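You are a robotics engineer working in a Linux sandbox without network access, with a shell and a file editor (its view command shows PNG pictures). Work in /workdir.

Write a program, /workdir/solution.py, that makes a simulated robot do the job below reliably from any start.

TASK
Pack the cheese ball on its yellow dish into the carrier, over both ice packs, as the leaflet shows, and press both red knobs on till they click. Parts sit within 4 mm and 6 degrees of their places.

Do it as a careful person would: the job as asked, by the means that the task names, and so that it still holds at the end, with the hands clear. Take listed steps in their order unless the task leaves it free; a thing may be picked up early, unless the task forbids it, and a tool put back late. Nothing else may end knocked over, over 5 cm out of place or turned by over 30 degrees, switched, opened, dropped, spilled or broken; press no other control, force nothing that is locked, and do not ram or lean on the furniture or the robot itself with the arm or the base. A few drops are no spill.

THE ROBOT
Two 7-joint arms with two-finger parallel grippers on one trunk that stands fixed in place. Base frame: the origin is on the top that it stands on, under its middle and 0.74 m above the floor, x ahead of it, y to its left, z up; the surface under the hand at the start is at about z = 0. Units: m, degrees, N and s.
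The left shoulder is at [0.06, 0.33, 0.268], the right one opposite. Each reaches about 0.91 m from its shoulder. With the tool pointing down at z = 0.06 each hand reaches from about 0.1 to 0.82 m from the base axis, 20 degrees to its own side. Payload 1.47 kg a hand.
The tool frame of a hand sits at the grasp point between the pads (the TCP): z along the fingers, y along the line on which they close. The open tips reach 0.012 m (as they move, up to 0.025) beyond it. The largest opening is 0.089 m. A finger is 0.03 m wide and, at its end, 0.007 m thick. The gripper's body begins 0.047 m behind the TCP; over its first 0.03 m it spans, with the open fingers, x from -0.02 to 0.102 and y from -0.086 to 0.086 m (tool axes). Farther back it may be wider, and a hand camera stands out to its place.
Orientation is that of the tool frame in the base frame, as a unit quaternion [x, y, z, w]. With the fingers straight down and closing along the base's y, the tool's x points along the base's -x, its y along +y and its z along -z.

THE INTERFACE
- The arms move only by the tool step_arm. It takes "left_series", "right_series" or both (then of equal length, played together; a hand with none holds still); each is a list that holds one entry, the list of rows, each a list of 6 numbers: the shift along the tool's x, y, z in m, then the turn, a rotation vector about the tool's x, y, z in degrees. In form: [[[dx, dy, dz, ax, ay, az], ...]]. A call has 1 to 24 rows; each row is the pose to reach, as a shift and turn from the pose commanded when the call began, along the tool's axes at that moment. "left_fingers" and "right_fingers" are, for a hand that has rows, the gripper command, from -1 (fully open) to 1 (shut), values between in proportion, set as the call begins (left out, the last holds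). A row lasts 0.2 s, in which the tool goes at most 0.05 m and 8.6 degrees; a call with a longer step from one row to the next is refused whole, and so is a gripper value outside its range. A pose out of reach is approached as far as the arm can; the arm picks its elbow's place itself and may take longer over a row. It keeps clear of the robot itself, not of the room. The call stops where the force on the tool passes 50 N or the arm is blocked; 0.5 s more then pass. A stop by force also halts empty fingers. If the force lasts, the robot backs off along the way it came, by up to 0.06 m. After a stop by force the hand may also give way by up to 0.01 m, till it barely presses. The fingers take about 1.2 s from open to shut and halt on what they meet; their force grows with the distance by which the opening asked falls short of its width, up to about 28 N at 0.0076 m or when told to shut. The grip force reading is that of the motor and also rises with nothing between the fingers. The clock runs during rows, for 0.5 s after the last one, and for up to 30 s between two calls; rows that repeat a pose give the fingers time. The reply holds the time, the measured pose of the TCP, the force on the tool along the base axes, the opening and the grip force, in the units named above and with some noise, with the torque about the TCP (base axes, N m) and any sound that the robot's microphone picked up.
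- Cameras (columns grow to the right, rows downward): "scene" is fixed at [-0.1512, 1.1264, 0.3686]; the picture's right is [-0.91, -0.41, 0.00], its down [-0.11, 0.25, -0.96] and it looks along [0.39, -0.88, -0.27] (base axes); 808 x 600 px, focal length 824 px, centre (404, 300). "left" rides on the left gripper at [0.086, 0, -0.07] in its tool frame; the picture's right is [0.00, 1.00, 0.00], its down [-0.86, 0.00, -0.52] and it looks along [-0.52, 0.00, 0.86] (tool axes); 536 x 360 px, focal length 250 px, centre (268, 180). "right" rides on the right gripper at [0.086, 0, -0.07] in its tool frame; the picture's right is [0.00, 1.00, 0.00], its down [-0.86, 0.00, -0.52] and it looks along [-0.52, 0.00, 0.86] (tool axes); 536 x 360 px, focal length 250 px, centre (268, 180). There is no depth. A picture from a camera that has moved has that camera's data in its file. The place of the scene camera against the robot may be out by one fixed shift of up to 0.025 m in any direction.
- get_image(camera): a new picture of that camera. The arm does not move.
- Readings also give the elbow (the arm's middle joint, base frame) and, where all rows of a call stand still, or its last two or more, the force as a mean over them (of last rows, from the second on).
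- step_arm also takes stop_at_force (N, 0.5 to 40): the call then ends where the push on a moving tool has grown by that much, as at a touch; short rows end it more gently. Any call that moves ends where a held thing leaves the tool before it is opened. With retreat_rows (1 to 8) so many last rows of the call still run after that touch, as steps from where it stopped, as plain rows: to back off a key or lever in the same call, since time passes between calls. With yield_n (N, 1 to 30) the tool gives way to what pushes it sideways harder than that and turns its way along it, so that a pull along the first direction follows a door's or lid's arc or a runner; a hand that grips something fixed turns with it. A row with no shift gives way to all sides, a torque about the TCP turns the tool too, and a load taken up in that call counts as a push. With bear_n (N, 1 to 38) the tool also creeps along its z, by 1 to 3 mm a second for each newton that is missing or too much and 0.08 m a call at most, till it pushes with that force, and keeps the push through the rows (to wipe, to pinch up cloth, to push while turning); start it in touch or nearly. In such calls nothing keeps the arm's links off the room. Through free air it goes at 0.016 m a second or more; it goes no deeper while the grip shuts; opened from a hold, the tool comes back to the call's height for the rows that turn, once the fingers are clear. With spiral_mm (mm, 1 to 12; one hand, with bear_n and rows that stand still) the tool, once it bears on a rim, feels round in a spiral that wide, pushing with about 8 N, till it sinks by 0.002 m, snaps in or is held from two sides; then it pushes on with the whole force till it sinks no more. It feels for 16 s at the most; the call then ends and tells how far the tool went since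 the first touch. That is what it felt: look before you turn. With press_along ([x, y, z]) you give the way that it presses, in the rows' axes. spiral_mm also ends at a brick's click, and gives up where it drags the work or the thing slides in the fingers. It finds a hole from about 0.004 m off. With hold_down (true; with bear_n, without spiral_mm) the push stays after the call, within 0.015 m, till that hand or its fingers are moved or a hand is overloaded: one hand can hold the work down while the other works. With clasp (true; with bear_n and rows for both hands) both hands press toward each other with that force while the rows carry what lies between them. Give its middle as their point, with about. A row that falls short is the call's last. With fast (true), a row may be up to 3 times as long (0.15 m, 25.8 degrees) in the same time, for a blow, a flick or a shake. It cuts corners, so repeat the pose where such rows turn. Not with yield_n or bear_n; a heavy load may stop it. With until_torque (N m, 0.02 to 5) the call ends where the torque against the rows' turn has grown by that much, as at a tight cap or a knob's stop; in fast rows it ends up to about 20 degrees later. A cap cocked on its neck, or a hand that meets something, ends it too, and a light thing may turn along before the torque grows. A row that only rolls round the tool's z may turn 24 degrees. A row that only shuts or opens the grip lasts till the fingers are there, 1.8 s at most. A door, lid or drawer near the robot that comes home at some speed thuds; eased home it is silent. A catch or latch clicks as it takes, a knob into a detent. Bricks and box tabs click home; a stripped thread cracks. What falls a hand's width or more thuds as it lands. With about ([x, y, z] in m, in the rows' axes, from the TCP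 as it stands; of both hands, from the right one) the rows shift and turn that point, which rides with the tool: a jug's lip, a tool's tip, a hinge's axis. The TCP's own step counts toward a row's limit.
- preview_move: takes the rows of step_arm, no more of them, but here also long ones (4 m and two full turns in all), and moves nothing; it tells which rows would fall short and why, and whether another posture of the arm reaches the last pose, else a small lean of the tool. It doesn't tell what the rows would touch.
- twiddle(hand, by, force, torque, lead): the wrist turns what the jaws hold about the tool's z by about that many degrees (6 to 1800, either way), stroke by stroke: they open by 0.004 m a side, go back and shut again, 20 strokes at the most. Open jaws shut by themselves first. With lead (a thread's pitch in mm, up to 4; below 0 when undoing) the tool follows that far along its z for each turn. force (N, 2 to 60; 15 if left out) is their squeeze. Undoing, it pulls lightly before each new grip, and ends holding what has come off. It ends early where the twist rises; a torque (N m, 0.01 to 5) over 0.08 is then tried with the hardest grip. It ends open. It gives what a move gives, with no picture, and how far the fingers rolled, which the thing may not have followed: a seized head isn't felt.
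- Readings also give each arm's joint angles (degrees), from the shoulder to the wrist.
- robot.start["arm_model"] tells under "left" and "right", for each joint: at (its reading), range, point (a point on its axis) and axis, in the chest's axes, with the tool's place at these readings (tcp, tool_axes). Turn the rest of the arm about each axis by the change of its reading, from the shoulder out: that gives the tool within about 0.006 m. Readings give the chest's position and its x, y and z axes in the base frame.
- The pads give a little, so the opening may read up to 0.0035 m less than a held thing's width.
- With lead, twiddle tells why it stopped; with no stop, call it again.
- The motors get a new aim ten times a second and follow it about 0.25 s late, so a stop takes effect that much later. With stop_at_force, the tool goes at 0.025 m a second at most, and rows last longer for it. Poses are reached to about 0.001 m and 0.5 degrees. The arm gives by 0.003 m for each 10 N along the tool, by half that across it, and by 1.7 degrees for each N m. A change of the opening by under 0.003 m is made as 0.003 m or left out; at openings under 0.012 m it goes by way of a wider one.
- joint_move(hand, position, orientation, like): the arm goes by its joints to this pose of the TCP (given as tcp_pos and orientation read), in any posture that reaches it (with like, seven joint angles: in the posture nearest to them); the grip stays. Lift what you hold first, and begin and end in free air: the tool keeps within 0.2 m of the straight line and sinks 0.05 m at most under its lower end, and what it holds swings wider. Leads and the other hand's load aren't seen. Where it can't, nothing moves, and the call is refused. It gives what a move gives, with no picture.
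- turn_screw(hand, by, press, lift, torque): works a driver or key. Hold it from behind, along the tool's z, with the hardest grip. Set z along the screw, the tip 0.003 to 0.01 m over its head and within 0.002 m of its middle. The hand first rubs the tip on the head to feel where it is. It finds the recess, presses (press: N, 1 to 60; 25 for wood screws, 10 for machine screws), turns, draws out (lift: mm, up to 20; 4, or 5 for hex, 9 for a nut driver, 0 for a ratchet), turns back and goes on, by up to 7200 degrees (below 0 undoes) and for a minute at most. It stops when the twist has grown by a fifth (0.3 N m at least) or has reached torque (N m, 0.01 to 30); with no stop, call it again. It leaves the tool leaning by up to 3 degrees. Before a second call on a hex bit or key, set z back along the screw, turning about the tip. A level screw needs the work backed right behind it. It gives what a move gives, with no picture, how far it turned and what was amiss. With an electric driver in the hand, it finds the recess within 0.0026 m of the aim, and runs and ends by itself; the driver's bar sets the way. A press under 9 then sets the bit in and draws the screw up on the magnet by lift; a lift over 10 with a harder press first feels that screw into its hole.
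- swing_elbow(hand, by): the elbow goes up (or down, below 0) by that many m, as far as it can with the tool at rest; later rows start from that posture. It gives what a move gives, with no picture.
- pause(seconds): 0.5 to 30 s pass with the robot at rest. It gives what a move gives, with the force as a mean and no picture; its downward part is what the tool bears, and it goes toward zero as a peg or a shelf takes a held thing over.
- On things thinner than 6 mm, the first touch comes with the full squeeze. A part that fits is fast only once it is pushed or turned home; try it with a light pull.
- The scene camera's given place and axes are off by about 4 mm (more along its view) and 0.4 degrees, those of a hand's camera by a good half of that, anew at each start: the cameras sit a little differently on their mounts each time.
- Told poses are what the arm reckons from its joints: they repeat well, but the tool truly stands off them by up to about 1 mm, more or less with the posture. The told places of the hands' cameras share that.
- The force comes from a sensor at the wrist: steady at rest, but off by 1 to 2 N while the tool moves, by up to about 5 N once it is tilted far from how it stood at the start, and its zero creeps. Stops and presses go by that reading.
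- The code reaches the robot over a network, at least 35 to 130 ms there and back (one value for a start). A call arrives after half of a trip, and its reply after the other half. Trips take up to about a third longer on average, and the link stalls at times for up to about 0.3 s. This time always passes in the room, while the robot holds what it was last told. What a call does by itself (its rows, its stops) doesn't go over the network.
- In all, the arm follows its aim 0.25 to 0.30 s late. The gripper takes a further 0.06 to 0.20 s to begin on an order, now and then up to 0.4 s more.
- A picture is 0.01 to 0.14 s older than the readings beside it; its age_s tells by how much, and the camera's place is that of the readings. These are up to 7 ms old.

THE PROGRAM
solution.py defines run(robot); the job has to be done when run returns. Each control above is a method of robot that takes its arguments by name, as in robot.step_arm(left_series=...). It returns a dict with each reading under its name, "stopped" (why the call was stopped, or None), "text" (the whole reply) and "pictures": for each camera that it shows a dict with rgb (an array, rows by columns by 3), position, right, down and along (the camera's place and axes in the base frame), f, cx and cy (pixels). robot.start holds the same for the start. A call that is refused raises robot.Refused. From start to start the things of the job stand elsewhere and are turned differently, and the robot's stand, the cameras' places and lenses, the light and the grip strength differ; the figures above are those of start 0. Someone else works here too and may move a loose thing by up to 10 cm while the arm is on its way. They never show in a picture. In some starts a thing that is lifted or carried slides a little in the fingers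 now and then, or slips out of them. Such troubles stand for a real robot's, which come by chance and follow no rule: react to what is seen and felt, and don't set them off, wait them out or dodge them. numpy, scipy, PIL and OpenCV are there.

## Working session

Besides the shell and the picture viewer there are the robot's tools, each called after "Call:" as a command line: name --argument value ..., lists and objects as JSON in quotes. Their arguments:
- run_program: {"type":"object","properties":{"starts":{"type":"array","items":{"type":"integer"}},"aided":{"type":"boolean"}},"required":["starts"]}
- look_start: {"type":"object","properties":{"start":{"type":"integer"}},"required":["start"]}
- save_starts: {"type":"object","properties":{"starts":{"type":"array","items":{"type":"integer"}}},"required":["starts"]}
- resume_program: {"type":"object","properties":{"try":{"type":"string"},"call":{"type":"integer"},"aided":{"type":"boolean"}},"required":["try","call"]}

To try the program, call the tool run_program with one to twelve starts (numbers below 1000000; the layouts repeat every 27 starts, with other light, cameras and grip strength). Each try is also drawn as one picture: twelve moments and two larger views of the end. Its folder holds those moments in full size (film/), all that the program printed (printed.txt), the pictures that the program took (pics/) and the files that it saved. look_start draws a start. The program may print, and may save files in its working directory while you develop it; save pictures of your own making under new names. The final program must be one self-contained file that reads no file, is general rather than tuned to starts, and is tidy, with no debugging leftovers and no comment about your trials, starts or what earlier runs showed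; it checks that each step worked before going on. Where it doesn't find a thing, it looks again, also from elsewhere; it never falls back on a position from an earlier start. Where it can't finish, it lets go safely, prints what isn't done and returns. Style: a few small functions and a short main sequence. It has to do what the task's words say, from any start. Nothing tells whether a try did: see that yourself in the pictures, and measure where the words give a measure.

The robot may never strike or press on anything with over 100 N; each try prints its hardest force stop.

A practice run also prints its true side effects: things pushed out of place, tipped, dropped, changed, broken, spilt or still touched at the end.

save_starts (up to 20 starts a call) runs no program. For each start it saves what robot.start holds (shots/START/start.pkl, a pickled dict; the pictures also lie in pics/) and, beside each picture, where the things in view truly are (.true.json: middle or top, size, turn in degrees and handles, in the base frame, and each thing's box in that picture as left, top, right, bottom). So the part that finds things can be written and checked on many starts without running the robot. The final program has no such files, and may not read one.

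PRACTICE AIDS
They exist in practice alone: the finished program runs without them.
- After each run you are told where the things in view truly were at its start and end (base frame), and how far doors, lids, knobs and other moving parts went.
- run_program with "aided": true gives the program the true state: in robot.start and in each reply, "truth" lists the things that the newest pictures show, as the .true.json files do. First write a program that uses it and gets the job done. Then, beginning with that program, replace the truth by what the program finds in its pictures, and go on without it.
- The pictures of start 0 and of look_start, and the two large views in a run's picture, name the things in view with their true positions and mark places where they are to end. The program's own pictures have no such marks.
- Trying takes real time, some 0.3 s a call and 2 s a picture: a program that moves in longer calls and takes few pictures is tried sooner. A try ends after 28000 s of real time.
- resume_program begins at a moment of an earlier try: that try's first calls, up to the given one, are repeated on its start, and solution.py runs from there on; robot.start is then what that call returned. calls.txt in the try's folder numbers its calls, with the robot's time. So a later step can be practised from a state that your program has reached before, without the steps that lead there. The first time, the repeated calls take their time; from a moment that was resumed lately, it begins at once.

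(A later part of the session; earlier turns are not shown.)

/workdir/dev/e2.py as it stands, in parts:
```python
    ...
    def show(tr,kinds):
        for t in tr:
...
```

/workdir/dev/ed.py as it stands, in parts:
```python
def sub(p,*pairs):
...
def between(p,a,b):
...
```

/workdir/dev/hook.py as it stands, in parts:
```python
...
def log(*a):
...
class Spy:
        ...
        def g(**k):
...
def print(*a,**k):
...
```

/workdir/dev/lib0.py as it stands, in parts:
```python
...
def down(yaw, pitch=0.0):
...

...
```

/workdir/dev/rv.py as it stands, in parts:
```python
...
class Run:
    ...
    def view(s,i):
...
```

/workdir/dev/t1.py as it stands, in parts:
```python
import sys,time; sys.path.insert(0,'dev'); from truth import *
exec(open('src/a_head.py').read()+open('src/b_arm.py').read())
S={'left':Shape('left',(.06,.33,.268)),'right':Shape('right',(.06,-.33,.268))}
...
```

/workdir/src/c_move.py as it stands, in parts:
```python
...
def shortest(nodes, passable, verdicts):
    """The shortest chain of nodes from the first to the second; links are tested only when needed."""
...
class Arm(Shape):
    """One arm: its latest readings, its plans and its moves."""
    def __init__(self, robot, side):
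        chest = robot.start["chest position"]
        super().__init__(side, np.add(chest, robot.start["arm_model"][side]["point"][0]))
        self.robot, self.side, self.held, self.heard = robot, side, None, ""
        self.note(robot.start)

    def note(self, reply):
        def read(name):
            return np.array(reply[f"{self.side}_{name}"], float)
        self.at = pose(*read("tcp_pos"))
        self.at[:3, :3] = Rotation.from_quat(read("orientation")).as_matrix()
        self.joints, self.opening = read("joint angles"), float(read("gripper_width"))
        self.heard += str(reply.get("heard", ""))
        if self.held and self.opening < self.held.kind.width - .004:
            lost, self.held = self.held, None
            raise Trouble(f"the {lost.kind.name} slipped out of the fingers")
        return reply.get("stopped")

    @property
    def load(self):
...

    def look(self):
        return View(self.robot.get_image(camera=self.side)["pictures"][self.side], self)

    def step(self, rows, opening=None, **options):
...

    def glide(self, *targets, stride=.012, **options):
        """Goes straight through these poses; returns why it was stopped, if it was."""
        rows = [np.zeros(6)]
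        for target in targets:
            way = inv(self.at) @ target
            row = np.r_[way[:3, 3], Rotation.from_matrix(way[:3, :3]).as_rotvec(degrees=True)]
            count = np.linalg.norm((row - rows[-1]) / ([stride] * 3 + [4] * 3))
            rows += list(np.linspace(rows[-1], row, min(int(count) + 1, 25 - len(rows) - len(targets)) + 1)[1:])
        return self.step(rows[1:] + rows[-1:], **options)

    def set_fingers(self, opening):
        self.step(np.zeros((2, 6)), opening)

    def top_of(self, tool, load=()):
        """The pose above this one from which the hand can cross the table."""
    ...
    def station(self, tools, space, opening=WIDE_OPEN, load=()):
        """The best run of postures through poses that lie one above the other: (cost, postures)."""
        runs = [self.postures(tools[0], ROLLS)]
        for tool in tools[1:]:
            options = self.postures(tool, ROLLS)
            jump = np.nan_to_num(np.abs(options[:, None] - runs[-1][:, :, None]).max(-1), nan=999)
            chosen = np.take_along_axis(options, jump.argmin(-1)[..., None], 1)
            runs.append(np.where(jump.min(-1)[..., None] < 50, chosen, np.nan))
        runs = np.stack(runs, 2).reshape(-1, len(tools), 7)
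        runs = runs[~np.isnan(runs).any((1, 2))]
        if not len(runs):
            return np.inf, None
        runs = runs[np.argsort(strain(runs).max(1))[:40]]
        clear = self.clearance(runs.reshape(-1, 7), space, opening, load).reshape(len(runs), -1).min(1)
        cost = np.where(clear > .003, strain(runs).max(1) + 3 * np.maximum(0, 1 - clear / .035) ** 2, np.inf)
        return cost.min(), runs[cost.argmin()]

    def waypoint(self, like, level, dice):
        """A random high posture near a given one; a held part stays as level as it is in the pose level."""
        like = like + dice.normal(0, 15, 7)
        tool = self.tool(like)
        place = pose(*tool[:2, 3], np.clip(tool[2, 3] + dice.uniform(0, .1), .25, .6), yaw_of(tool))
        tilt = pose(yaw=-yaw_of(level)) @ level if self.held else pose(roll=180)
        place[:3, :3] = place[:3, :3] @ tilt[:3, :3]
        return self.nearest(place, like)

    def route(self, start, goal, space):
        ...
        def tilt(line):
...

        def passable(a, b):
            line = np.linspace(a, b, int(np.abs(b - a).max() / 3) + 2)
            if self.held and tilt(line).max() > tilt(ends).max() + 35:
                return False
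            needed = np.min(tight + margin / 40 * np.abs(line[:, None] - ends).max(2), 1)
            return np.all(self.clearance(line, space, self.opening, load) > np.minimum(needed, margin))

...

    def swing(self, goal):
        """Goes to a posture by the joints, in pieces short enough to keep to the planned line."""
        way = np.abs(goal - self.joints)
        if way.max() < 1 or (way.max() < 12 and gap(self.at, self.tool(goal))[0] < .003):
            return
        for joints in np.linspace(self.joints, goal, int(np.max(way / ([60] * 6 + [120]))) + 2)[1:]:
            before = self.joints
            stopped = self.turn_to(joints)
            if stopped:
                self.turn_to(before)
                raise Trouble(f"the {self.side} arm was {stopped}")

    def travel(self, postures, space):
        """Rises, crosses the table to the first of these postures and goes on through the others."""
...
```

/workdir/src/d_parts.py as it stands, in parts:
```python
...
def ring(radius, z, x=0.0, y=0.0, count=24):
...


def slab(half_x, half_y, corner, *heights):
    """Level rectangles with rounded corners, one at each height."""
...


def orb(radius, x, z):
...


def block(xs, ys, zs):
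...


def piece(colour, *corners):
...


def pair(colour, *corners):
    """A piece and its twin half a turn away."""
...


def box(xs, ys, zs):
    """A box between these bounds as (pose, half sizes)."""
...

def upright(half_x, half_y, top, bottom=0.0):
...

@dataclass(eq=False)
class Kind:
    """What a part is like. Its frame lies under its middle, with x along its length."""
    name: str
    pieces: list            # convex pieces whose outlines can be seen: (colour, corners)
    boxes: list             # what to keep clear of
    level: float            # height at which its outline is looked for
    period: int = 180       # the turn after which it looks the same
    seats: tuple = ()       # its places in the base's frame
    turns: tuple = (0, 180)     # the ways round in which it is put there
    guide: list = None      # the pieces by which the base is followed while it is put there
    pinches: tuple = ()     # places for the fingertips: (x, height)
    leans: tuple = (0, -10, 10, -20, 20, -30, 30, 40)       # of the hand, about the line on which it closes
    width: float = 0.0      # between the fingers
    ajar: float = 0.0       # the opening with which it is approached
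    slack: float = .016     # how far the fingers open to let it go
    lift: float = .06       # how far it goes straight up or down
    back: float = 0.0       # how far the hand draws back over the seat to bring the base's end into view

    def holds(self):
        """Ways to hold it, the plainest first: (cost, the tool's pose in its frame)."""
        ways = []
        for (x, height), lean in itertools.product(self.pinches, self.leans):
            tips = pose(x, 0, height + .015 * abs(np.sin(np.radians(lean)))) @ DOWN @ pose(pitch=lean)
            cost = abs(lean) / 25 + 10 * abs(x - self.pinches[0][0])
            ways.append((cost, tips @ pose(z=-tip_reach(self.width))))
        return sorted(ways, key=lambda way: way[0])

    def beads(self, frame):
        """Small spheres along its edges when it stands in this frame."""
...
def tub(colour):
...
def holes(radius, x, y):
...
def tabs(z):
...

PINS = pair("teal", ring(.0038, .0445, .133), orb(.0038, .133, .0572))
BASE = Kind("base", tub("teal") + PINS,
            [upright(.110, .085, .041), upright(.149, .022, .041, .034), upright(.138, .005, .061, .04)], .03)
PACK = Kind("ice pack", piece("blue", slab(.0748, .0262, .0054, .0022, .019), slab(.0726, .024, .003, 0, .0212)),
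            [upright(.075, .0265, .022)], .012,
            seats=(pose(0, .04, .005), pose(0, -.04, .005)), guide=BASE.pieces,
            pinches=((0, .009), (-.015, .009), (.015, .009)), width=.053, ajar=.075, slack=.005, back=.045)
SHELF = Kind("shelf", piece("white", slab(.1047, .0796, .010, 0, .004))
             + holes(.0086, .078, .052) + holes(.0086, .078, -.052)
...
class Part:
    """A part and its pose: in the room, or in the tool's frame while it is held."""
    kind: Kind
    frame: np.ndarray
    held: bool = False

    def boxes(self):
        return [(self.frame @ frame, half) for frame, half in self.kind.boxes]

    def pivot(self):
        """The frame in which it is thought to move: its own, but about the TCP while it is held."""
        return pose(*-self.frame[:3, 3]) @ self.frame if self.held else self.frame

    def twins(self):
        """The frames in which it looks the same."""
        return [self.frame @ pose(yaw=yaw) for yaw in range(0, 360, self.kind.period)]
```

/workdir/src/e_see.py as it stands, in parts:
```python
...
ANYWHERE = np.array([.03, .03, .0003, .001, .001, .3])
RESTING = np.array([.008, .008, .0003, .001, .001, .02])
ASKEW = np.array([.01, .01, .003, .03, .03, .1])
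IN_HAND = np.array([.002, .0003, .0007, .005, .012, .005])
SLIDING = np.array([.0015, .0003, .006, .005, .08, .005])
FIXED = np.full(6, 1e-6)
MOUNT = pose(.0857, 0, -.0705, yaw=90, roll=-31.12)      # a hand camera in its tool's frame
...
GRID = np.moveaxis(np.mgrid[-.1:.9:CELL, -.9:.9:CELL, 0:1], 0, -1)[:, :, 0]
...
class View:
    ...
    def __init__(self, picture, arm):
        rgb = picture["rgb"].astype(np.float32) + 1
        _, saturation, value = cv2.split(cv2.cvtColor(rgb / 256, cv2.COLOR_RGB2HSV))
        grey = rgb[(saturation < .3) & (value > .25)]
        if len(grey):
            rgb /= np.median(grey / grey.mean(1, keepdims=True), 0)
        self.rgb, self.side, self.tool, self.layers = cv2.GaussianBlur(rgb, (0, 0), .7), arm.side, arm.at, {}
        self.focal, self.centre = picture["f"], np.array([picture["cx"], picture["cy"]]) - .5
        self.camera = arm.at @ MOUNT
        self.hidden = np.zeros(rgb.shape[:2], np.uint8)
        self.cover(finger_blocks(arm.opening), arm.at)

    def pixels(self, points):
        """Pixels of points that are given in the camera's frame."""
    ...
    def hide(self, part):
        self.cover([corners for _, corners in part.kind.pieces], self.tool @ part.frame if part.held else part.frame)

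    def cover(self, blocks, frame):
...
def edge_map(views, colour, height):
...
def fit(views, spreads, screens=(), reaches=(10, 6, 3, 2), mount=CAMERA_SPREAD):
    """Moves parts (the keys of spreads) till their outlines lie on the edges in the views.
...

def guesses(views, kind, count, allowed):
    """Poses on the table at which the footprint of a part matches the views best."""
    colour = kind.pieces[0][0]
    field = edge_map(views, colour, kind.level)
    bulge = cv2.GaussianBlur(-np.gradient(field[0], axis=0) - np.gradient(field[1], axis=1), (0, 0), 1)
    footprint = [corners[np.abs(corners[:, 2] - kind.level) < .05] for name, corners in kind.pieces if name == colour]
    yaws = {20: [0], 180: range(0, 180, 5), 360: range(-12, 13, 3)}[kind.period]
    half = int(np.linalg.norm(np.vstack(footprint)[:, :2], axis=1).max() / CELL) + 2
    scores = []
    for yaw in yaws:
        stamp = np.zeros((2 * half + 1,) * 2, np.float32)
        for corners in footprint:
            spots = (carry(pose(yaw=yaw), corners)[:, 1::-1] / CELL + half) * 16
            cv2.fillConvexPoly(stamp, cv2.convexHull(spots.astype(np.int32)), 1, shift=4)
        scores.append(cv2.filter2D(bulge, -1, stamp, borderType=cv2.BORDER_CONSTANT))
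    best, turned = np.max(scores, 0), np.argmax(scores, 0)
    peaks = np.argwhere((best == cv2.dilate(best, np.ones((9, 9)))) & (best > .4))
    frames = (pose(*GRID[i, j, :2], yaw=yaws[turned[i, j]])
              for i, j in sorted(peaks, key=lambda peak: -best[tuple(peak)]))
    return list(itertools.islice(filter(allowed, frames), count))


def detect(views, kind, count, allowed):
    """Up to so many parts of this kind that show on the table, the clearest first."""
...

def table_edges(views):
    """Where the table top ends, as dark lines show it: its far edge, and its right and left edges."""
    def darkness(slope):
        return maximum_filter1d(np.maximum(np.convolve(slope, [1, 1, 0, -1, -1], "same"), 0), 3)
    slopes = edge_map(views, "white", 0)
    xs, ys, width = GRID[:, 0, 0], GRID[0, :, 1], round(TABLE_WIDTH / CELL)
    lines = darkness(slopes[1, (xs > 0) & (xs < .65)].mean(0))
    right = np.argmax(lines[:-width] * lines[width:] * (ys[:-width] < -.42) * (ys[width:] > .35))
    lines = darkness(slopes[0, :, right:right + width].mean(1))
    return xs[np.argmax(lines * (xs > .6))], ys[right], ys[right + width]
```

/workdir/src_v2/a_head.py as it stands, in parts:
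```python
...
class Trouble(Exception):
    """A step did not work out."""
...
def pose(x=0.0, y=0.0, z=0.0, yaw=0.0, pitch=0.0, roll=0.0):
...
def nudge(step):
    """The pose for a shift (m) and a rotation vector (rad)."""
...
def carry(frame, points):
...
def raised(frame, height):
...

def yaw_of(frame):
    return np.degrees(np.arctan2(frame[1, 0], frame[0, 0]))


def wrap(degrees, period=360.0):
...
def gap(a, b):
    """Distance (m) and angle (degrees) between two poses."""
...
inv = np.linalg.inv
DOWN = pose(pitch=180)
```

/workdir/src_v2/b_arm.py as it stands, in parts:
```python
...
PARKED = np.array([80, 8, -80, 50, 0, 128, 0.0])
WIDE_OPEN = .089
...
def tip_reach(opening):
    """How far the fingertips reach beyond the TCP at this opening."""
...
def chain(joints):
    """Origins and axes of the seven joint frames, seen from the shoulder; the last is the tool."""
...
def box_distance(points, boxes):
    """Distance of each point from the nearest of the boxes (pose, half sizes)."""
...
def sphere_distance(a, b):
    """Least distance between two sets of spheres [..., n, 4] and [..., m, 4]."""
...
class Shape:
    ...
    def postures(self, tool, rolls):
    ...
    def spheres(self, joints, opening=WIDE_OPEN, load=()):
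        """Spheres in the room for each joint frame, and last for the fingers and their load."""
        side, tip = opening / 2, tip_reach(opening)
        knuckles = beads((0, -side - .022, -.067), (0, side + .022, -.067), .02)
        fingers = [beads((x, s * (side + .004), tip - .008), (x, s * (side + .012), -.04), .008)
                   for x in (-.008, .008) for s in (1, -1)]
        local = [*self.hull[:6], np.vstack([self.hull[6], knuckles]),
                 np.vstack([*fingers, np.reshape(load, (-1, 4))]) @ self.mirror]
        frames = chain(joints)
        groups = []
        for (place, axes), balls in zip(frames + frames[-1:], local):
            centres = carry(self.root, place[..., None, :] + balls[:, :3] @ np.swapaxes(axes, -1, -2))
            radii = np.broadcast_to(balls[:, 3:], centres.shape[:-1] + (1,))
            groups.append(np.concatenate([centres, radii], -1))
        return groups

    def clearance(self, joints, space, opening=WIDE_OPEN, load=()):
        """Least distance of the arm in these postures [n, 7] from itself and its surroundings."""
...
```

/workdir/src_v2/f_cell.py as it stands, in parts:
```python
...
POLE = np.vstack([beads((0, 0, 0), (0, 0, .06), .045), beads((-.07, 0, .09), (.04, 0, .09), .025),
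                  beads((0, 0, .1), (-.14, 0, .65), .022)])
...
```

```bash
cd /workdir && cat > dev/tmp.py <<'E'
exec(open('dev/rv.py').read())
R=Run('013_start120'); ims=[]
for i,sh in enumerate(R.shots):
    for t in sh['truth'] or ():
        if t['name']=='locking knob' and t.get('tilt',0)>100:
            v=R.view(i); c=carry(inv(v.camera),t['centre'])
            if c[2]<.25:
                p=v.pixels(c); ims.append((i,c[2],cv2.resize(cv2.getRectSubPix(np.clip(v.rgb[...,::-1]*1.3,0,255).astype(np.uint8),(80,80),tuple(p.tolist())),None,fx=2.5,fy=2.5,interpolation=cv2.INTER_CUBIC)))
print([(i,round(z,2)) for i,z,_ in ims])
cv2.imwrite('dev/m.png',np.hstack([im for _,_,im in ims[:5]]))
E
python dev/tmp.py
```

```text
[]Traceback (most recent call last):
  File "/workdir/dev/tmp.py", line 10, in <module>
    cv2.imwrite('dev/m.png',np.hstack([im for _,_,im in ims[:5]]))
                            ~~~~~~~~~^^^^^^^^^^^^^^^^^^^^^^^^^^^^
    return _nx.concatenate(arrs, 1, dtype=dtype, casting=casting)
           ~~~~~~~~~~~~~~~^^^^^^^^^^^^^^^^^^^^^^^^^^^^^^^^^^^^^^^
ValueError: need at least one array to concatenate
```

```bash
cd /workdir && for s in 119 125; do grep -h -B1 -A2 "REFUSED" runs/013_start$s/log.txt | cut -c1-300; done; cat > dev/tmp.py <<'E'
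exec(open('dev/rv.py').read())
import re,glob
class R: start=pickle.load(open('shots/0/start.pkl','rb'))
A={s:Arm(R,s) for s in('left','right')}
for f in sorted(glob.glob('runs/01[0-3]*/log.txt')):
    last={}; seen=0
    for l in open(f):
        m=re.match(r'\d+ [\d.]+ join (\w) .* q (\[[^\]]*\])',l)
        if m: last[m[1]]=np.array(eval(m[2]),float)
        if 'REFUSED' in l and seen<2:
            seen+=1; d=eval(l[l.index('{'):]); a=A[d['hand']]; o=A['left' if d['hand']=='right' else 'right']
            q0,q1=last[d['hand'][0]],np.array(d['like']); line=np.linspace(q0,q1,12); g=a.spheres(line,.075)
            oth=np.vstack(o.spheres(last[o.side[0]]))
            print(f[5:18],'other',(1000*sphere_distance(np.concatenate(g[1:],1),oth)).astype(int),'pole',int(1000*sphere_distance(np.concatenate(g[1:],1),POLE).min()),'self',int(1000*sphere_distance(np.concatenate(g[4:],1),np.concatenate(g[:3],1)).min()),q0.round(),q1.round())
E
python dev/tmp.py
```

```text
193 280.7 join r [0.4612, -0.2826, 0.3306] q [-38, -20, 37, 115, 12, 80, -9] 0.6 de 1 F [0.0, 0.1, 0.3]  
194 joint_move REFUSED it found no way there; nothing moved {'hand': 'right', 'position': [0.48745791777914005, -0.1684626211064219, 0.2099999999838922], 'like': [-68.58238122124084, 21.82614798433201, 96.42103286371446, 120.46418154612076, -24.224527361449873, 64.22684246168956, 30.0], 'orientation
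!! Trying again: the right arm refused a move: it found no way there; nothing moved.
195 282.7 join r [0.4727, -0.3114, 0.469] q [18, -5, -18, 82, 6, 104, -4] 3.0 de 2 F [0.2, 0.4, 0.3]  
248 384.3 join r [0.37, 0.1273, 0.2046] q [74, 64, -29, 30, -4, 123, -45] 2.7 de 2 F [-1.0, -0.7, 0.0]  
249 joint_move REFUSED it found no way there; nothing moved {'hand': 'right', 'position': [0.2381629928035185, -0.012356963446012392, 0.43910623268210935], 'like': [88.6375850651059, 30.47935720151321, -59.85462814183913, 55.141120263681074, 24.745277201203407, 150.00993423473346, -3.396979971146038
!! Trying again: the right arm refused a move: it found no way there; nothing moved.
250 386.8 join r [0.2384, -0.0129, 0.439] q [87, 29, -55, 56, 23, 149, -1] 4.8 de 7 F [-0.6, -0.5, 0.6]  
013_start117/ other [60 54 40 39 53 66 66 49 38 35 31 25] pole 161 self 128 [ 64.  15. -13.  59.   4. 107. -15.] [ 62.  50.  32.  55. -26.  71.  10.]
013_start117/ other [61 45 51 52 59 65 67 46 32 28 26 25] pole 159 self 128 [ 73.  15. -24.  56.   7. 109. -18.] [ 71.  47.  14.  56. -11.  69.   5.]
013_start119/ other [408 404 402 402 402 402 401 399 397 390 378 366] pole 211 self 128 [-38. -20.  37. 115.  12.  80.  -9.] [-69.  22.  96. 120. -24.  64.  30.]
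013_start125/ other [95 78 63 55 54 45 32 29 36 42 49 64] pole 149 self 128 [ 74.  64. -29.  30.  -4. 123. -45.] [ 89.  30. -60.  55.  25. 150.  -3.]
```

```bash
cd /workdir && rm -rf src_v3 && cp -r src src_v3 && cat > dev/e1.py <<'E'
exec(open('dev/ed.py').read())
sub('src/a_head.py','''def yaw_of(frame):''','''def tilt_of(frame):
    return np.degrees(np.arccos(np.clip(frame[2, 2], -1, 1)))


def yaw_of(frame):''')
sub('src/b_arm.py','beads((x, s * (side + .004), tip - .008)','beads((x, s * (side + .001), tip - .008)')

c='src/c_move.py'
sub(c,'''        self.robot, self.side, self.held, self.heard = robot, side, None, ""
        self.note(robot.start)
''','''        self.robot, self.side, self.heard, self.refused = robot, side, "", np.zeros((0, 7))
        self.held = self.gripped = self.mount = None    # a part; its pose and the camera's when it was gripped
        self.note(robot.start)
''',
'''            lost, self.held = self.held, None
            raise Trouble(f"the {lost.kind.name} slipped out of the fingers")
        return reply.get("stopped")
''','''            raise Trouble(f"the {self.part_with().kind.name} slipped out of the fingers")
        return reply.get("stopped")

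    def part_with(self):
        """From now on the held part stays where it is in the room."""
        part, self.held = self.held, None
        part.frame, part.held = self.at @ part.frame, False
        return part
''',
'''    def look(self):
''','''    def look(self):
        self.note(self.robot.pause(seconds=.5))
''',
between(c,'        rows = [np.zeros(6)]\n','    def set_fingers'),
'''        ways = [inv(self.at) @ target for target in (self.at, *targets)]
        marks = np.array([np.r_[way[:3, 3], Rotation.from_matrix(way[:3, :3]).as_rotvec(degrees=True)] for way in ways])
        lengths = np.linalg.norm(np.diff(marks, axis=0) / ([stride] * 3 + [4] * 3), axis=1)
        counts = (lengths / max(1, lengths.sum() / (23 - len(targets)))).astype(int) + 1
        rows = [row for a, b, count in zip(marks, marks[1:], counts) for row in np.linspace(a, b, count + 1)[1:]]
        return self.step(rows + rows[-1:], **options)

''',
'''        return cost.min(), runs[cost.argmin()]
''','''        cost += self.refusals(runs, 30).sum(1)
        return cost.min(), runs[cost.argmin()]

    def refusals(self, joints, reach):
        """How often postures within so many degrees of these were refused."""
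        return np.sum(np.abs(joints[..., None, :] - self.refused).max(-1) < reach, -1)
''',
'''np.clip(tool[2, 3] + dice.uniform(0, .1), .25, .6), yaw_of(tool))''','''dice.uniform(.2, np.clip(tool[2, 3] + .1, .3, .6)), yaw_of(tool))''',
between(c,'        def passable(a, b):','    def swing'),
'''        def height(line):
            return self.root[2, 3] + chain(line)[-1][0][:, 2]

        def passable(a, b):
            line = np.linspace(a, b, int(np.abs(b - a).max() / 3) + 2)
            if self.held and (tilt(line).max() > tilt(ends).max() + 35 or height(line).max() > height(ends).max() + rise):
                return False
            away = np.abs(line[:, None] - ends).max(2)
            needed = np.minimum(np.min(tight + margin / 40 * away, 1), margin)
            return (not self.refusals(line[away.min(1) > 10], 5).any()
                    and np.all(self.clearance(line, space, self.opening, load) > needed))

        dice, nodes = np.random.default_rng(len(self.refused)), [start, goal]
        for margin, rise in ((.02, .06), (.02, .15), (.01, .25), (0, 1)):
            verdicts = {}
            for _ in range(3):
                path = shortest(nodes, passable, verdicts)
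                if path:
                    return path
                more = [self.waypoint(start + share * (goal - start), level, dice) for share in dice.random(20)]
                nodes += [node for node in more if node is not None and passable(node, node)]
        raise Trouble(f"there is no free way for the {self.side} arm")

    def turn_to(self, joints, splits=2):
        """One move by the joints; if it is refused, it is tried in halves."""
        tool = self.tool(joints)
        try:
            return self.note(self.robot.joint_move(
                hand=self.side, position=tool[:3, 3].tolist(), like=joints.tolist(),
                orientation=Rotation.from_matrix(tool[:3, :3]).as_quat().tolist()))
        except self.robot.Refused as refusal:
            if splits:
                return self.turn_to((self.joints + joints) / 2, splits - 1) or self.turn_to(joints, splits - 1)
            self.refused = np.vstack([self.refused, joints])
            raise Trouble(f"the {self.side} arm refused a move: {refusal}") from None

''')

d='src/d_parts.py'
sub(d,'''    guide: list = None      # the pieces by which the base is followed while it is put there
    pinches: tuple = ()     # places for the fingertips: (x, height)
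    leans: tuple = (0, -10, 10, -20, 20, -30, 30, 40)       # of the hand, about the line on which it closes
''','''    rests: tuple = (pose(),)    # the ways in which it can lie on the table, the right one first
    pinches: tuple = ()     # places for the fingertips, with the leans of the hand there: (x, height, leans)
    lean: float = 0.0       # the best of these leans
''',
'''        for (x, height), lean in itertools.product(self.pinches, self.leans):
            tips = pose(x, 0, height + .015 * abs(np.sin(np.radians(lean)))) @ DOWN @ pose(pitch=lean)
            cost = abs(lean) / 25 + 10 * abs(x - self.pinches[0][0])
            ways.append((cost, tips @ pose(z=-tip_reach(self.width))))
''','''        for x, height, leans in self.pinches:
            for lean in leans:
                tips = pose(x, 0, height + .015 * abs(np.sin(np.radians(lean)))) @ DOWN @ pose(pitch=lean)
                cost = abs(lean - self.lean) / 25 + 25 * abs(x - self.pinches[0][0])
                ways.append((cost, tips @ pose(z=-tip_reach(self.width))))
''',
between(d,'PINS = pair','@dataclass(eq=False)\nclass Part'),
'''LEANS = (0, -10, 10, -20, 20, -30, 30, 40)      # about the line on which the fingers close
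PINS = pair("teal", ring(.0038, .0445, .133), orb(.0038, .133, .0572))
BASE = Kind("base", tub("teal") + PINS,
            [upright(.110, .085, .005), upright(.110, .003, .041), upright(.138, .005, .061, .04)], .03)
BASE.boxes = [upright(.110, .085, .005)] + [
    (pose(yaw=yaw) @ frame, half) for yaw in (0, 180) for frame, half in (
        box((-.110, .110), (.081, .085), (0, .041)), box((.106, .110), (-.085, .085), (0, .041)),
        box((.110, .149), (-.022, .022), (.034, .041)), box((.128, .138), (-.005, .005), (.04, .061)))]
PACK = Kind("ice pack", piece("blue", slab(.0748, .0262, .0054, .0022, .019), slab(.0726, .024, .003, 0, .0212)),
            [upright(.075, .0265, .022)], .012, seats=(pose(0, .04, .005), pose(0, -.04, .005)),
            pinches=tuple((x, .009, LEANS) for x in (0, -.015, .015, -.035, .035, -.055, .055)),
            width=.053, ajar=.075, slack=.005, back=.045)
SHELF = Kind("shelf", piece("white", slab(.1047, .0796, .010, 0, .004))
             + holes(.0086, .078, .052) + holes(.0086, .078, -.052)
             + pair("cover", block((.08, .1), (-.003, .003), (.004, .036))),
             [upright(.105, .080, .012), upright(.100, .003, .036)], .004, seats=(pose(z=.030),),
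             pinches=((-.087, .012, LEANS),), width=.006, ajar=.035, lift=.08)
DISH = Kind("dish", piece("yellow", *[ring(r, z, count=48) for r, z in ((.05, .0023), (.0574, .012), (.0574, .014))])
            + pair("yellow", *[block([x], (-.0027, .0027), [z]) for x, z in
                               ((.0555, .051), (.0733, .051), (.0735, .0236), (.051, .008))])
            + piece("cover", orb(.044, 0, .051)),
            [upright(.057, .040, .014), upright(.040, .057, .014), upright(.038, .038, .095),
             upright(.074, .003, .051)], .02, seats=(pose(z=.034),),
            pinches=((-.0645, .028, (0, -10, -20, -30)),), width=.006, ajar=.035, lift=.08)
DOME = Kind("dome", piece("teal", orb(.0063, -.033, .1274), orb(.0063, .033, .1274))
            + pair("teal", orb(.0063, .033, .1274), orb(.0063, .040, .1205))
            + pair("teal", orb(.0063, .040, .1205), ring(.0063, .098, .040))
            + tabs(0) + holes(.0051, .133, 0)
            + piece("clear", slab(.110, .085, .014, 0), slab(.1038, .0784, .0133, .096)),
            [upright(.104, .080, .100), upright(.110, .085, .030), upright(.149, .020, .005),
             upright(.046, .006, .137)], .122, seats=(pose(z=.0405),),
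            pinches=((0, .116, LEANS),), lean=10, width=.013, ajar=.045, lift=.11)
KNOB = Kind("knob", piece("red", ring(.0117, .0178), ring(.0117, .0208), ring(.0105, .022))
            + piece("red", ring(.0102, 0), ring(.0102, .018)),
            [upright(.012, .012, .022)], .012, period=20,
            seats=(pose(-.133, 0, .047), pose(.133, 0, .047, yaw=180)), turns=(0, -15, 15),
            rests=(pose(), pose(-.011, 0, .0103, pitch=85.2), pose(z=.022, pitch=180)),
            pinches=((0, .007, (0, -10, -20, -30)), (-.003, .002, (-30,)), (.007, -.004, (-90,)), (.002, -.0055, (-120,))),
            width=.0225, ajar=.05)
LEAFLET = Kind("leaflet", piece("white", *[block([.57 * z], (-.21, .21), [z]) for z in (0, .04, .265)]),
               [(pose(.0755, 0, .133, pitch=29.7), np.array([.004, .215, .155]))], 0.0, period=360)
# The base as it shows from close by, maybe through the dome, and as it shows from afar with the dome on.
GUIDE = replace(BASE, pieces=tub("misty") + PINS)
CLOSED = replace(BASE, level=.1625,
                 pieces=[(colour, corners + (0, 0, .0405)) for colour, corners in DOME.pieces] + tub("misty"))
ORDER = (PACK, SHELF, DISH, DOME, KNOB)


''',
'''    held: bool = False
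''','''    held: bool = False
    askew: bool = False     # it lies on something other than the table
''',
'''        """The frame in which it is thought to move: its own, but about the TCP while it is held."""
        return pose(*-self.frame[:3, 3]) @ self.frame if self.held else self.frame
''','''        """The frame in which it is thought to move: a level one, or its own about the TCP while it is held."""
        return pose(*-self.frame[:3, 3]) @ self.frame if self.held else pose(*self.frame[:3, 3], yaw_of(self.frame))
''')
sub(d,'''BASE = Kind("base", tub("teal") + PINS,
            [upright(.110, .085, .005), upright(.110, .003, .041), upright(.138, .005, .061, .04)], .03)
BASE.boxes = [upright(.110, .085, .005)] + [
    (pose(yaw=yaw) @ frame, half) for yaw in (0, 180) for frame, half in (
        box((-.110, .110), (.081, .085), (0, .041)), box((.106, .110), (-.085, .085), (0, .041)),
        box((.110, .149), (-.022, .022), (.034, .041)), box((.128, .138), (-.005, .005), (.04, .061)))]
''','''WALLS = [box((-.110, .110), (.081, .085), (0, .041)), box((.106, .110), (-.085, .085), (0, .041)),
         box((.110, .149), (-.022, .022), (.034, .041)), box((.128, .138), (-.005, .005), (.04, .061))]
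BASE = Kind("base", tub("teal") + PINS,
            [upright(.110, .085, .005)] + WALLS + [(pose(yaw=180) @ frame, half) for frame, half in WALLS], .03)
''')

e='src/e_see.py'
sub(e,'''IN_HAND = ''','''TUMBLED = np.array([.03, .03, .02, .2, .2, .3])
IN_HAND = ''',
'''        self.camera = arm.at @ MOUNT
''','''        self.camera, self.error = arm.at @ MOUNT, np.zeros(6)
''',
'''def guesses(views, kind, count, allowed):
    """Poses on the table at which the footprint of a part matches the views best."""
    colour = kind.pieces[0][0]
    field = edge_map(views, colour, kind.level)
''','''def guesses(views, kind, count, allowed, height=0.0):
    """Level poses at this height at which the footprint of a part matches the views best."""
    colour = kind.pieces[0][0]
    field = edge_map(views, colour, height + kind.level)
''',
'''pose(*GRID[i, j, :2], yaw=yaws[turned[i, j]])''','''pose(*GRID[i, j, :2], height, yaws[turned[i, j]])''',
'''def table_edges(views):''','''def identify(views, kind, allowed):
    """The part of this kind that shows best in close views, however it lies; None if there is none."""
    rests = [pose(yaw=yaw) @ rest for rest in kind.rests for yaw in ((0,) if tilt_of(rest) % 180 < 1 else range(0, 360, 45))]
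    shares = {}
    for height, askew in ((0, False), (.005, True), (.025, True), (.045, True)):
        for frame, rest in itertools.product(guesses(views, kind, 2, allowed, height), rests):
            part = Part(kind, frame @ rest, askew=askew)
            share = fit(views, {part: TUMBLED if askew else ANYWHERE}, (), (20, 14, 10, 6, 3, 2))[part]
            if share > .42 and allowed(part.frame):
                shares[part] = share - .1 * askew
    return max(shares, key=shares.get, default=None)


def table_edges(views):''',
'''        self.cover([corners for _, corners in part.kind.pieces], self.tool @ part.frame if part.held else part.frame)
''','''        self.cover([corners for _, corners in part.kind.pieces], part.frame)
''')
E
python dev/e1.py
cat > src/f_cell.py <<'E'


# ---------------------------------------------------------------- the workplace

TABLE = box((-9, 9), (-9, 9), (-1, 0))
POLE = np.vstack([beads((0, 0, 0), (0, 0, .06), .045), beads((-.07, 0, .09), (.04, 0, .09), .025),
                  beads((0, 0, .1), (-.14, 0, .65), .022)])
GLANCE = PARKED - (0, 0, 0, 0, 0, 22, 0)
# Further places from which the right hand can look; the left hand takes their mirror images.
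LOOKOUTS = [pose(.35, -.15, .42, 90) @ DOWN, pose(.3, -.45, .42, 135) @ DOWN, pose(.4, -.25, .35, 0) @ DOWN]


def furniture(far, right, left):
    """The walls beyond two of the table's edges, and the counter with the microwave beside the third."""
    return [box((far, 9), (-9, 9), (-1, 9)), box((-9, 9), (-9, right), (-1, 9)),
            box((far - .63, 9), (left - .02, 9), (-1, .17)), box((far - .54, 9), (left + .1, 9), (0, .47))]


def of_kind(kind, parts):
    return [part for part in parts if part.kind is kind]


class Cell:
    """The arms, the room, and what is known of the parts."""

    def __init__(self, robot):
        self.arms = [Arm(robot, side) for side in ("left", "right")]
        self.room, self.edges, self.leaflet, self.base, self.loose = [], None, None, None, []
        # The seats that are still to be filled and those that are, as parts in the base's frame.
        self.todo, self.packed = [Part(kind, seat) for kind in ORDER for seat in kind.seats], []

    def contents(self):
        return [Part(seat.kind, self.base.frame @ seat.frame) for seat in self.packed]

    def book(self, part, play=.004):
        """Books a part as packed if it sits in one of its seats, and tells whether it does."""
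        for seat, frame in itertools.product(of_kind(part.kind, self.todo), part.twins()):
            home = self.base.frame @ seat.frame
            shift, angle = gap(raised(frame, np.clip(home[2, 3] - frame[2, 3], 0, .01)), home)
            if shift < play and angle < (30 if part.kind is KNOB else 5):
                self.todo.remove(seat)
                self.packed.append(seat)
                return True
        return False

    def space(self, arm, part=None, at_base=False):
        """What an arm has to keep clear of; its fingers may go to the part and to the base that it works on."""
        carrier = [self.base] + self.contents() if self.base else []
        work = (carrier if at_base else []) + [other for other in self.loose if other is part]
        rest = [other for other in carrier + self.loose if other not in work]
        other = self.arms[arm is self.arms[0]]
        return dict(solid=self.room + [b for each in rest for b in each.boxes()],
                    work=[TABLE] + [b for each in work for b in each.boxes()],
                    robot=np.vstack([POLE, np.vstack(other.spheres(other.joints)) + (0, 0, 0, .015)]))

    def on_table(self, frame, margin=0.0):
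        far, right, left = self.edges
        return margin - .06 < frame[0, 3] < far - margin and right + margin < frame[1, 3] < left - margin

    def overviews(self):
        """Parks both arms and yields ever more pictures of the table."""
        for arm in self.arms:
            arm.travel([PARKED], self.space(arm))
        views = []
        for arm in self.arms:
            if arm.opening < WIDE_OPEN - .005:
                arm.set_fingers(WIDE_OPEN)
            for posture in (GLANCE, PARKED):
                arm.swing(posture)
                views.append(arm.look())
        yield views
        for lookout in LOOKOUTS:
            for arm in self.arms:
                cost, run = arm.station([arm.mirror @ lookout @ arm.mirror], self.space(arm))
                if cost < 1:
                    arm.travel(run, self.space(arm))
                    views.append(arm.look())
                    arm.travel([PARKED], self.space(arm))
            yield views

    def find_room(self, views):
        """Finds the leaflet and the table's edges, once; tells whether they are known."""
        self.leaflet = self.leaflet or next(iter(detect(views, LEAFLET, 1, lambda frame: True)), None)
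        if self.leaflet:
            for view in views:
                view.hide(self.leaflet)
            self.edges = self.edges or table_edges(views)
            self.room = furniture(*self.edges) + self.leaflet.boxes()
        return bool(self.leaflet)

    def find_base(self, views):
        found = detect(views, CLOSED if of_kind(DOME, self.packed) else BASE, 1, self.on_table)
        if found and self.base:
            self.base.frame = min(found[0].twins(), key=lambda frame: gap(frame, self.base.frame)[1])
        elif found:
            self.base = found[0]
        return bool(found)

    def find_loose(self, views):
        """Finds the parts that are still to be packed; tells whether all of them show."""
        for view, part in itertools.product(views, [self.base, *self.contents()]):
            view.hide(part)
        self.loose = [part for kind in ORDER if of_kind(kind, self.todo)
                      for part in detect(views, kind, len(of_kind(kind, self.todo)), self.on_table)]
        return len(self.loose) == len(self.todo)

    def survey(self, thorough=False):
        """Finds the room, the base and the loose parts, looking from more places while some do not show."""
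        for views in itertools.islice(self.overviews(), thorough, None):
            views = copy.deepcopy(views)
            if self.find_room(views):
                shows = self.find_base(views)
                if self.base and self.find_loose(views) and shows:
                    return
        if not self.base:
            raise Trouble("the carrier's base is nowhere to be seen")

    def close_views(self, kind, place):
        """Pictures of a place from close by and from up to three sides, by the arm that gets there best."""
        top, stands = kind.beads(pose())[:, 2].max(), []
        for arm, yaw, height in itertools.product(self.arms, range(0, 360, 30), (.09, .15, .22)):
            tool = pose(*place[:2, 3], top + height, yaw) @ DOWN @ pose(x=.02)
            cost, run = arm.station([tool, arm.top_of(tool)], self.space(arm))
            if cost < np.inf:
                stands.append((cost + 12 * height, arm, yaw, run))
        stands.sort(key=lambda stand: stand[0])
        views, yaws = [], []
        for _, arm, yaw, run in stands:
            if arm is stands[0][1] and len(views) < 3 and all(abs(wrap(yaw - other)) > 45 for other in yaws):
                for other in self.arms:
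                    other.travel(run[::-1] if other is arm else [PARKED], self.space(other))
                views.append(arm.look())
                views[-1].hide(self.leaflet)
                yaws.append(yaw)
        return views

    def search(self, kind, last):
        """Looks closely how the parts of a kind lie: where they seem to be, where one was last, and on the base."""
        seen, found, count = of_kind(kind, self.loose), [], len(of_kind(kind, self.todo))

        def new(frame):
            return all(gap(frame, part.frame)[0] > .02 for part in found + of_kind(kind, self.contents()))

        for place in [part.frame for part in seen] + [last, self.base.frame]:
            views = self.close_views(kind, place) if len(found) < count else []
            part = views and identify(views, kind, lambda frame: new(frame) and gap(pose(*frame[:2, 3]), pose(*place[:2, 3]))[0] < .16)
            found += [part] if part else []
        self.loose = [part for part in self.loose if part not in seen] + [
            part for part in (found + [part for part in seen if new(part.frame)])[:count]
            if kind is KNOB or not self.book(part)]

    def free_spots(self, kind):
        """Poses on the table where a part could be set down, the roomiest and most central first."""
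        obstacles = self.space(self.arms[0])["solid"] + [box((-9, .15), (-9, 9), (-1, 1))]
        spots = []
        for x, y, yaw in itertools.product(np.arange(.2, .55, .04), np.arange(-.5, .51, .04),
                                           range(0, kind.period, 45)):
            room = box_distance(kind.beads(pose(x, y, 0, yaw))[:, :3], obstacles).min()
            if room > .025 and self.on_table(pose(x, y), .12):
                spots.append((abs(y) - 4 * min(room, .1), x, y, yaw))
        return [pose(x, y, 0, yaw) for _, x, y, yaw in sorted(spots)]
E
cat > src/g_job.py <<'E'


# ---------------------------------------------------------------- planning

NEAR = .03      # the height over a part, or over its place, from which the last look is taken
SNUG = .012     # the play between the fingers and a part that lies close to something else


@dataclass
class Berth:
    """Where a part is taken up or put down, with the postures at cruising height and just above it."""
    cost: float
    frame: np.ndarray = None
    postures: np.ndarray = None
    seat: np.ndarray = None     # the same frame as seen from the base, if it is a seat
    opening: float = 0.0


@dataclass
class Transfer:
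    cost: float
    arm: Arm
    part: Part
    hold: np.ndarray
    source: Berth
    goal: Berth


def vantage(tool, kind):
    """The pose over a seat from which the base is seen well."""
    return pose(*kind.back * tool[:2, 0], kind.lift) @ tool


def berth(arm, kind, hold, places, space, opening):
    """The one of these places (frame, seat) at which the arm stands best with this hold."""
    best, load = Berth(np.inf), kind.beads(inv(hold))
    tips = block((-.015, .015), (-opening / 2, opening / 2), [tip_reach(kind.width)])
    for frame, seat in places:
        tool = frame @ hold
        if tilt_of(tool) < 110 or abs(tool[2, 1]) > .6 or carry(tool, tips)[:, 2].min() < 0:
            continue
        hover = raised(tool, kind.lift) if seat is None else vantage(tool, kind)
        cost, run = arm.station([tool, hover, arm.top_of(hover, load)], space, opening)
        if cost + 3 * abs(tool[2, 1]) < best.cost:
            best = Berth(cost + 3 * abs(tool[2, 1]), frame, run[:0:-1], seat, opening)
    return best


def source_of(cell, arm, part, hold):
    """Where the arm stands best to take up a part with this hold, its fingers well open if there is room."""
    if part.held:
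        return Berth(0 if arm.held is part else np.inf)
    places, kind = [(frame, None) for frame in part.twins()], part.kind
    roomy = berth(arm, kind, hold, places, cell.space(arm, part), kind.ajar)
    if roomy.cost < np.inf:
        return roomy
    snug = berth(arm, kind, hold, places, cell.space(arm, part), kind.width + SNUG)
    return replace(snug, cost=snug.cost + 1)


def ways_to_take(cell, parts):
    """The ways in which one of these parts can be taken up, as transfers without a goal, the plainest first."""
    ways = [(cost, arm, part, hold) for part in parts for arm in cell.arms
            for cost, hold in ([(0, inv(part.frame))] if part.held else part.kind.holds())]
    for cost, arm, part, hold in sorted(ways, key=lambda way: way[0]):
        yield cost, Transfer(cost, arm, part, hold, source_of(cell, arm, part, hold), None)


def cheapest(cell, ways, places):
    """The easiest transfer to one of these places, or None."""
    best = None
    for least, way in ways:
        if best and least > best.cost:
            break
        if way.source.cost < np.inf:
            kind, space = way.part.kind, cell.space(way.arm, way.part, at_base=places[0][1] is not None)
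            goal = berth(way.arm, kind, way.hold, places, space, kind.width + kind.slack)
            cost = least + way.source.cost + goal.cost
            if cost < (best.cost if best else np.inf):
                best = replace(way, cost=cost, goal=goal)
    return best


def plan(cell, parts, by_table=False):
    """The next transfer: to a seat, or else to a spot on the table from which the part can get on."""
    kind = parts[0].kind
    seats = [(cell.base.frame @ seat.frame @ pose(yaw=yaw), seat.frame @ pose(yaw=yaw))
             for seat in of_kind(kind, cell.todo) for yaw in kind.turns]
    fit_parts = [part for part in parts if part.held or tilt_of(part.frame) < 45]
    direct = None if by_table else cheapest(cell, ways_to_take(cell, fit_parts), seats)
    if direct:
        return direct
    ways = list(ways_to_take(cell, parts))
    for rest, spot in itertools.product(kind.rests[:2], cell.free_spots(kind)[:30]):
        level = [(frame, None) for frame in Part(kind, spot).twins()]
        transfer = cheapest(cell, ways, [(frame @ rest, None) for frame, _ in level])
        onward = seats if rest is kind.rests[0] else level
        if transfer and cheapest(cell, ways_to_take(cell, [Part(kind, transfer.goal.frame)]), onward):
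            return transfer
    raise Trouble(f"the {kind.name} cannot be brought to its place")


# ---------------------------------------------------------------- handling

# Where a part is tried in turn, beside where its seat was seen, if it does not go down.
HOPS = [(0, 0), (.002, 0), (-.002, 0), (.001, .0017), (-.001, -.0017), (-.001, .0017), (.001, -.0017),
        (.004, 0), (-.004, 0)]


def follow(views, spreads, screens=()):
    """Corrects the poses of parts from close by, and checks that they are about where they were."""
    before = {part: part.frame for part in spreads}
    shares = fit(views[-1:], spreads, screens, (22, 14, 8, 5, 3, 2))
    for part in spreads:
        if shares[part] < .25 or gap(part.frame, before[part])[0] > .025:
            part.frame = before[part]
            raise Trouble(f"the {part.kind.name} is not where it was")
    if len(views) > 1:
        fit(views, spreads, screens, (4, 3, 2))


def note_grip(arm):
    """Finds how a part sits in the fingers, and notes that for later."""
    view = arm.look()
    fit([view], {arm.held: IN_HAND}, (), (16, 8, 4, 2))
    arm.gripped, arm.mount = arm.held.frame, MOUNT @ nudge(view.error)


def check_grip(arm):
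    """Takes a picture and finds the held part's new pose if it has slid or swung in the fingers."""
    view, part, shares = arm.look(), arm.held, {}
    steady = copy.copy(view)
    steady.camera = view.tool @ arm.mount
    pivot = Part(part.kind, arm.gripped, held=True).pivot()
    for drop, swing in itertools.product((0, .008), (0,) if part.kind is KNOB else (0, -7, 7, -15, 15, -25, 25)):
        slid = Part(part.kind, pivot @ pose(z=-drop, pitch=swing) @ inv(pivot) @ arm.gripped, held=True)
        shares[slid] = fit([steady], {slid: SLIDING}, (), (12, 8, 4, 2), FIXED)[slid] - .1 * bool(drop or swing)
    best = max(shares, key=shares.get).frame
    shift, angle = gap(best, arm.gripped)
    part.frame = best if shift > .0015 or angle > 2 else arm.gripped
    return view


def leeway(arms, part):
    """The shift that takes a part off the foot of an arm, if it lies against one."""
    for arm in arms:
        away = part.kind.beads(part.frame)[:, :2] - arm.root[:2, 3]
        away = away[np.linalg.norm(away, axis=1).argmin()]
        if np.linalg.norm(away) < .085:
            return pose(*.012 * away / np.linalg.norm(away))
    return pose()


def pick(cell, transfer):
    """Takes a part up, by sight, and checks that the fingers have it."""
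    arm, part, hold, kind = transfer.arm, transfer.part, transfer.hold, transfer.part.kind
    part.frame, views = transfer.source.frame, []
    for other in cell.arms:
        if other is not arm:
            other.travel([PARKED], cell.space(other))
    arm.travel(transfer.source.postures[:1], cell.space(arm, part))
    arm.set_fingers(transfer.source.opening)
    arm.swing(transfer.source.postures[1])
    for height in (kind.lift, NEAR):
        views.append(arm.look())
        follow(views, {part: ASKEW if part.askew else RESTING})
        tool = part.frame @ hold
        near = pose(*-NEAR * tool[2, 1] * tool[:3, 1]) @ raised(tool, NEAR)
        if height > NEAR:
            arm.glide(raised(near, height - NEAR), near)
    if not arm.glide(near, tool, stride=.005, stop_at_force=8) or gap(arm.at, tool)[0] < .002:
        arm.set_fingers(0)
    if abs(arm.opening - kind.width) > .003:
        arm.set_fingers(transfer.source.opening)
        arm.glide(raised(tool, kind.lift))
        raise Trouble(f"the fingers missed the {kind.name}")
    away = leeway(cell.arms, part) @ arm.at
    cell.loose.remove(part)
    arm.held, part.frame, part.held = part, inv(hold), True
    note_grip(arm)
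    arm.glide(raised(away, .003), raised(away, kind.lift), stride=.008)


def bring(cell, transfer):
    """Carries the held part over its goal; if it has swung in the fingers, the goal is chosen anew."""
    arm, part = transfer.arm, transfer.part
    for _ in range(3):
        arm.travel(transfer.goal.postures, cell.space(arm, at_base=transfer.goal.seat is not None))
        check_grip(arm)
        if gap(part.frame, inv(transfer.hold))[1] < 6:
            return transfer.goal
        transfer = plan(cell, [part], by_table=transfer.goal.seat is None)
    raise Trouble(f"the {part.kind.name} keeps moving in the fingers")


def lower(arm, frame, start=NEAR):
    """Lowers the held part to this frame till it touches; returns how far above the frame it stopped."""
    tool = frame @ inv(arm.held.frame)
    arm.glide(raised(tool, start), raised(tool, -.01), stride=.002, stop_at_force=5)
    return arm.at[2, 3] - tool[2, 3]


def release(arm):
    part = arm.part_with()
    arm.set_fingers(part.kind.width + part.kind.slack)
    arm.glide(raised(arm.at, part.kind.lift), vantage(arm.at, part.kind), stride=.008)


def seat(cell, arm, goal):
    """Brings the held part down into its seat, by sight and by feel, and tells whether it went home."""
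    part, base, views = arm.held, Part(GUIDE, cell.base.frame), []
    for height in (part.kind.lift, NEAR):
        views.append(check_grip(arm))
        follow(views, {part: IN_HAND, base: RESTING}, [part])
        tool = base.frame @ goal.seat @ inv(part.frame)
        if height > NEAR:
            arm.glide(raised(tool, height), raised(tool, NEAR), stop_at_force=5)
    cell.base.frame, arm.heard, start = base.frame, "", NEAR
    for hop in HOPS:
        above = lower(arm, base.frame @ goal.seat @ pose(*hop), start)
        if above < (.006 if part.kind is KNOB else .004):
            return True
        start = above + .005
        arm.glide(raised(arm.at, .005))
    arm.glide(raised(tool, part.kind.lift), vantage(tool, part.kind))
    return False


def press(arm):
    """Presses straight down, harder each time, and tells whether a click was heard."""
    for force in (12, 24, 37):
        if "snap" in arm.heard or "click" in arm.heard:
            return True
        arm.step(np.zeros((10, 6)), bear_n=force, press_along=(-arm.at[2, :3]).tolist())
    return "snap" in arm.heard or "click" in arm.heard


def fasten(arm):
    """Presses the held knob on and lets it go; if it has not clicked, presses on its head with shut fingers."""
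    knob, clicked = arm.held, press(arm)
    release(arm)
    if not clicked:
        head = pose(*carry(knob.frame, (0, 0, .022)), yaw_of(arm.at @ DOWN)) @ DOWN @ pose(z=-tip_reach(0))
        arm.set_fingers(0)
        arm.glide(raised(head, .02), raised(head, -.005), stride=.002, stop_at_force=5)
        clicked = press(arm)
        arm.glide(raised(arm.at, KNOB.lift))
    if not clicked:
        raise Trouble("the knob does not click")


def place(cell, transfer):
    """Puts the held part where the transfer leads, and books it as packed once it is seen or heard to be."""
    arm, part, kind, goal = transfer.arm, transfer.part, transfer.part.kind, bring(cell, transfer)
    if goal.seat is None:
        lower(arm, goal.frame)
        release(arm)
        cell.loose.append(part)
        return
    if not any(seat(cell, arm, goal) for _ in range(2)):
        raise Trouble(f"the {kind.name} does not go home")
    fasten(arm) if kind is KNOB else release(arm)
    base, part.frame = Part(GUIDE, cell.base.frame), cell.base.frame @ goal.seat
    if kind is not KNOB:
        follow([arm.look()], {part: ASKEW, base: RESTING}, [part])
        cell.base.frame = base.frame
    if not cell.book(part, play=.006 if kind is DOME else .004):
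        raise Trouble(f"the {kind.name} sits off its place")


def put_aside(cell):
    """Sets a part that is still held down on the table."""
    for arm in cell.arms:
        if arm.held:
            place(cell, plan(cell, [arm.held], by_table=True))


def pack(cell, kind):
    """Packs the parts of one kind; after a mishap it starts afresh, with a closer look at how they lie."""
    part, mishaps = None, 0
    for _ in range(20):
        try:
            put_aside(cell)
            cell.survey(thorough=mishaps > 3)
            if mishaps or not of_kind(kind, cell.loose):
                cell.search(kind, (part or cell.base).frame)
            if of_kind(kind, cell.loose):
                transfer = plan(cell, of_kind(kind, cell.loose))
                part = transfer.part
                pick(cell, transfer)
                place(cell, transfer)
            elif of_kind(kind, cell.todo):
                raise Trouble(f"the {kind.name} is nowhere to be seen")
        except Trouble as trouble:
            print(f"Trying again: {trouble}.")
            mishaps += 1
        if not of_kind(kind, cell.todo):
            return
        if mishaps > 11:
            break
    raise Trouble(f"the {kind.name} could not be packed")


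def withdraw(cell):
    """Sets down what is still held and parks the arms."""
    for arm in cell.arms:
        try:
            try:
                put_aside(cell)
            except Trouble:
                if arm.held:
                    arm.glide(raised(arm.at, -arm.at[2, 3]), stop_at_force=5)
                    release(arm)
            arm.travel([PARKED], cell.space(arm))
        except Trouble as trouble:
            print(f"Could not park: {trouble}.")


def run(robot):
    cell = Cell(robot)
    try:
        for kind in ORDER:
            pack(cell, kind)
        print("The carrier is packed and both knobs have clicked.")
    except Trouble as trouble:
        print(f"Giving up: {trouble}. Not packed: {', '.join(seat.kind.name for seat in cell.todo)}.")
    withdraw(cell)
E
cat dev/t6.py
```

```text
# offline feasibility of all plans and routes
exec(open('dev/sv.py').read())
import time
class FR:
    class Refused(Exception): pass
    def __init__(s,k): s.start=pickle.load(open(f'shots/{k}/start.pkl','rb'))
EDG={}
for k in map(int,sys.argv[1:]) if sys.argv[1:] else range(27):
    t0=time.time(); V,th=survey(k); T=truthparts(th); cell=Cell(FR(k)); cell.find_room(V)
    cell.base=[p for p in T if p.kind is BASE][0]; cell.loose=[p for p in T if p.kind in ORDER]
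    n=[0]
    import os
    if os.environ.get('JIG'):
        rg=np.random.default_rng(k+int(os.environ['JIG']))
        for p in cell.loose+[cell.base]:
            for _ in range(30):
                an=rg.uniform(0,6.28); r=rg.uniform(.05,.1); f=pose(r*np.cos(an),r*np.sin(an))@p.frame@pose(yaw=rg.uniform(-20,20))
                b=p.kind.beads(f); obs=cell.room+[x for q in cell.loose+[cell.base] if q is not p for x in q.boxes()]
                if box_distance(b[:,:3],obs).min()>.015 and b[:,0].min()>-.03 and min(np.hypot(b[:,0]-x,b[:,1]-y).min() for x,y in((.06,.33),(.06,-.33),(0,0)))>.08: p.frame=f; break
    for a in cell.arms:
        def swing(g,a=a): n[0]+=1; a.joints=g; a.at=a.tool(g)
        a.swing=swing; a.swing(PARKED)
    out=[]
    try:
      while cell.todo:
        tr=plan(cell); a=tr.arm; p=tr.part; n[0]=0
        a.opening=p.kind.ajar; a.travel(tr.source.postures,cell.space(a,p)); cell.loose.remove(p); a.held=p; p.frame=inv(tr.hold); p.held=True; a.opening=p.kind.width
        a.travel(tr.goal.postures,cell.space(a,at_base=tr.goal.seat is not None)); a.held=None; p.held=False
        if tr.goal.seat is None: p.frame=tr.goal.frame; cell.loose.append(p)
        else: cell.packed.append(cell.todo.pop(min((i for i,(e,_) in enumerate(cell.todo) if e is p.kind),key=lambda i:gap(cell.todo[i][1],tr.goal.seat)[0])))
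        a.travel([PARKED],cell.space(a))
        out.append(f"{p.kind.name[-4:]}{'>T' if tr.goal.seat is None else ''}:{a.side[0]}{np.degrees(np.arcsin(tr.hold[2,0])):.0f}/{tr.cost:.1f}/{n[0]-9}")
    except Trouble as e: out.append('!!! '+str(e))
    print(k,' '.join(out),f'{time.time()-t0:.0f}s',flush=True)
```

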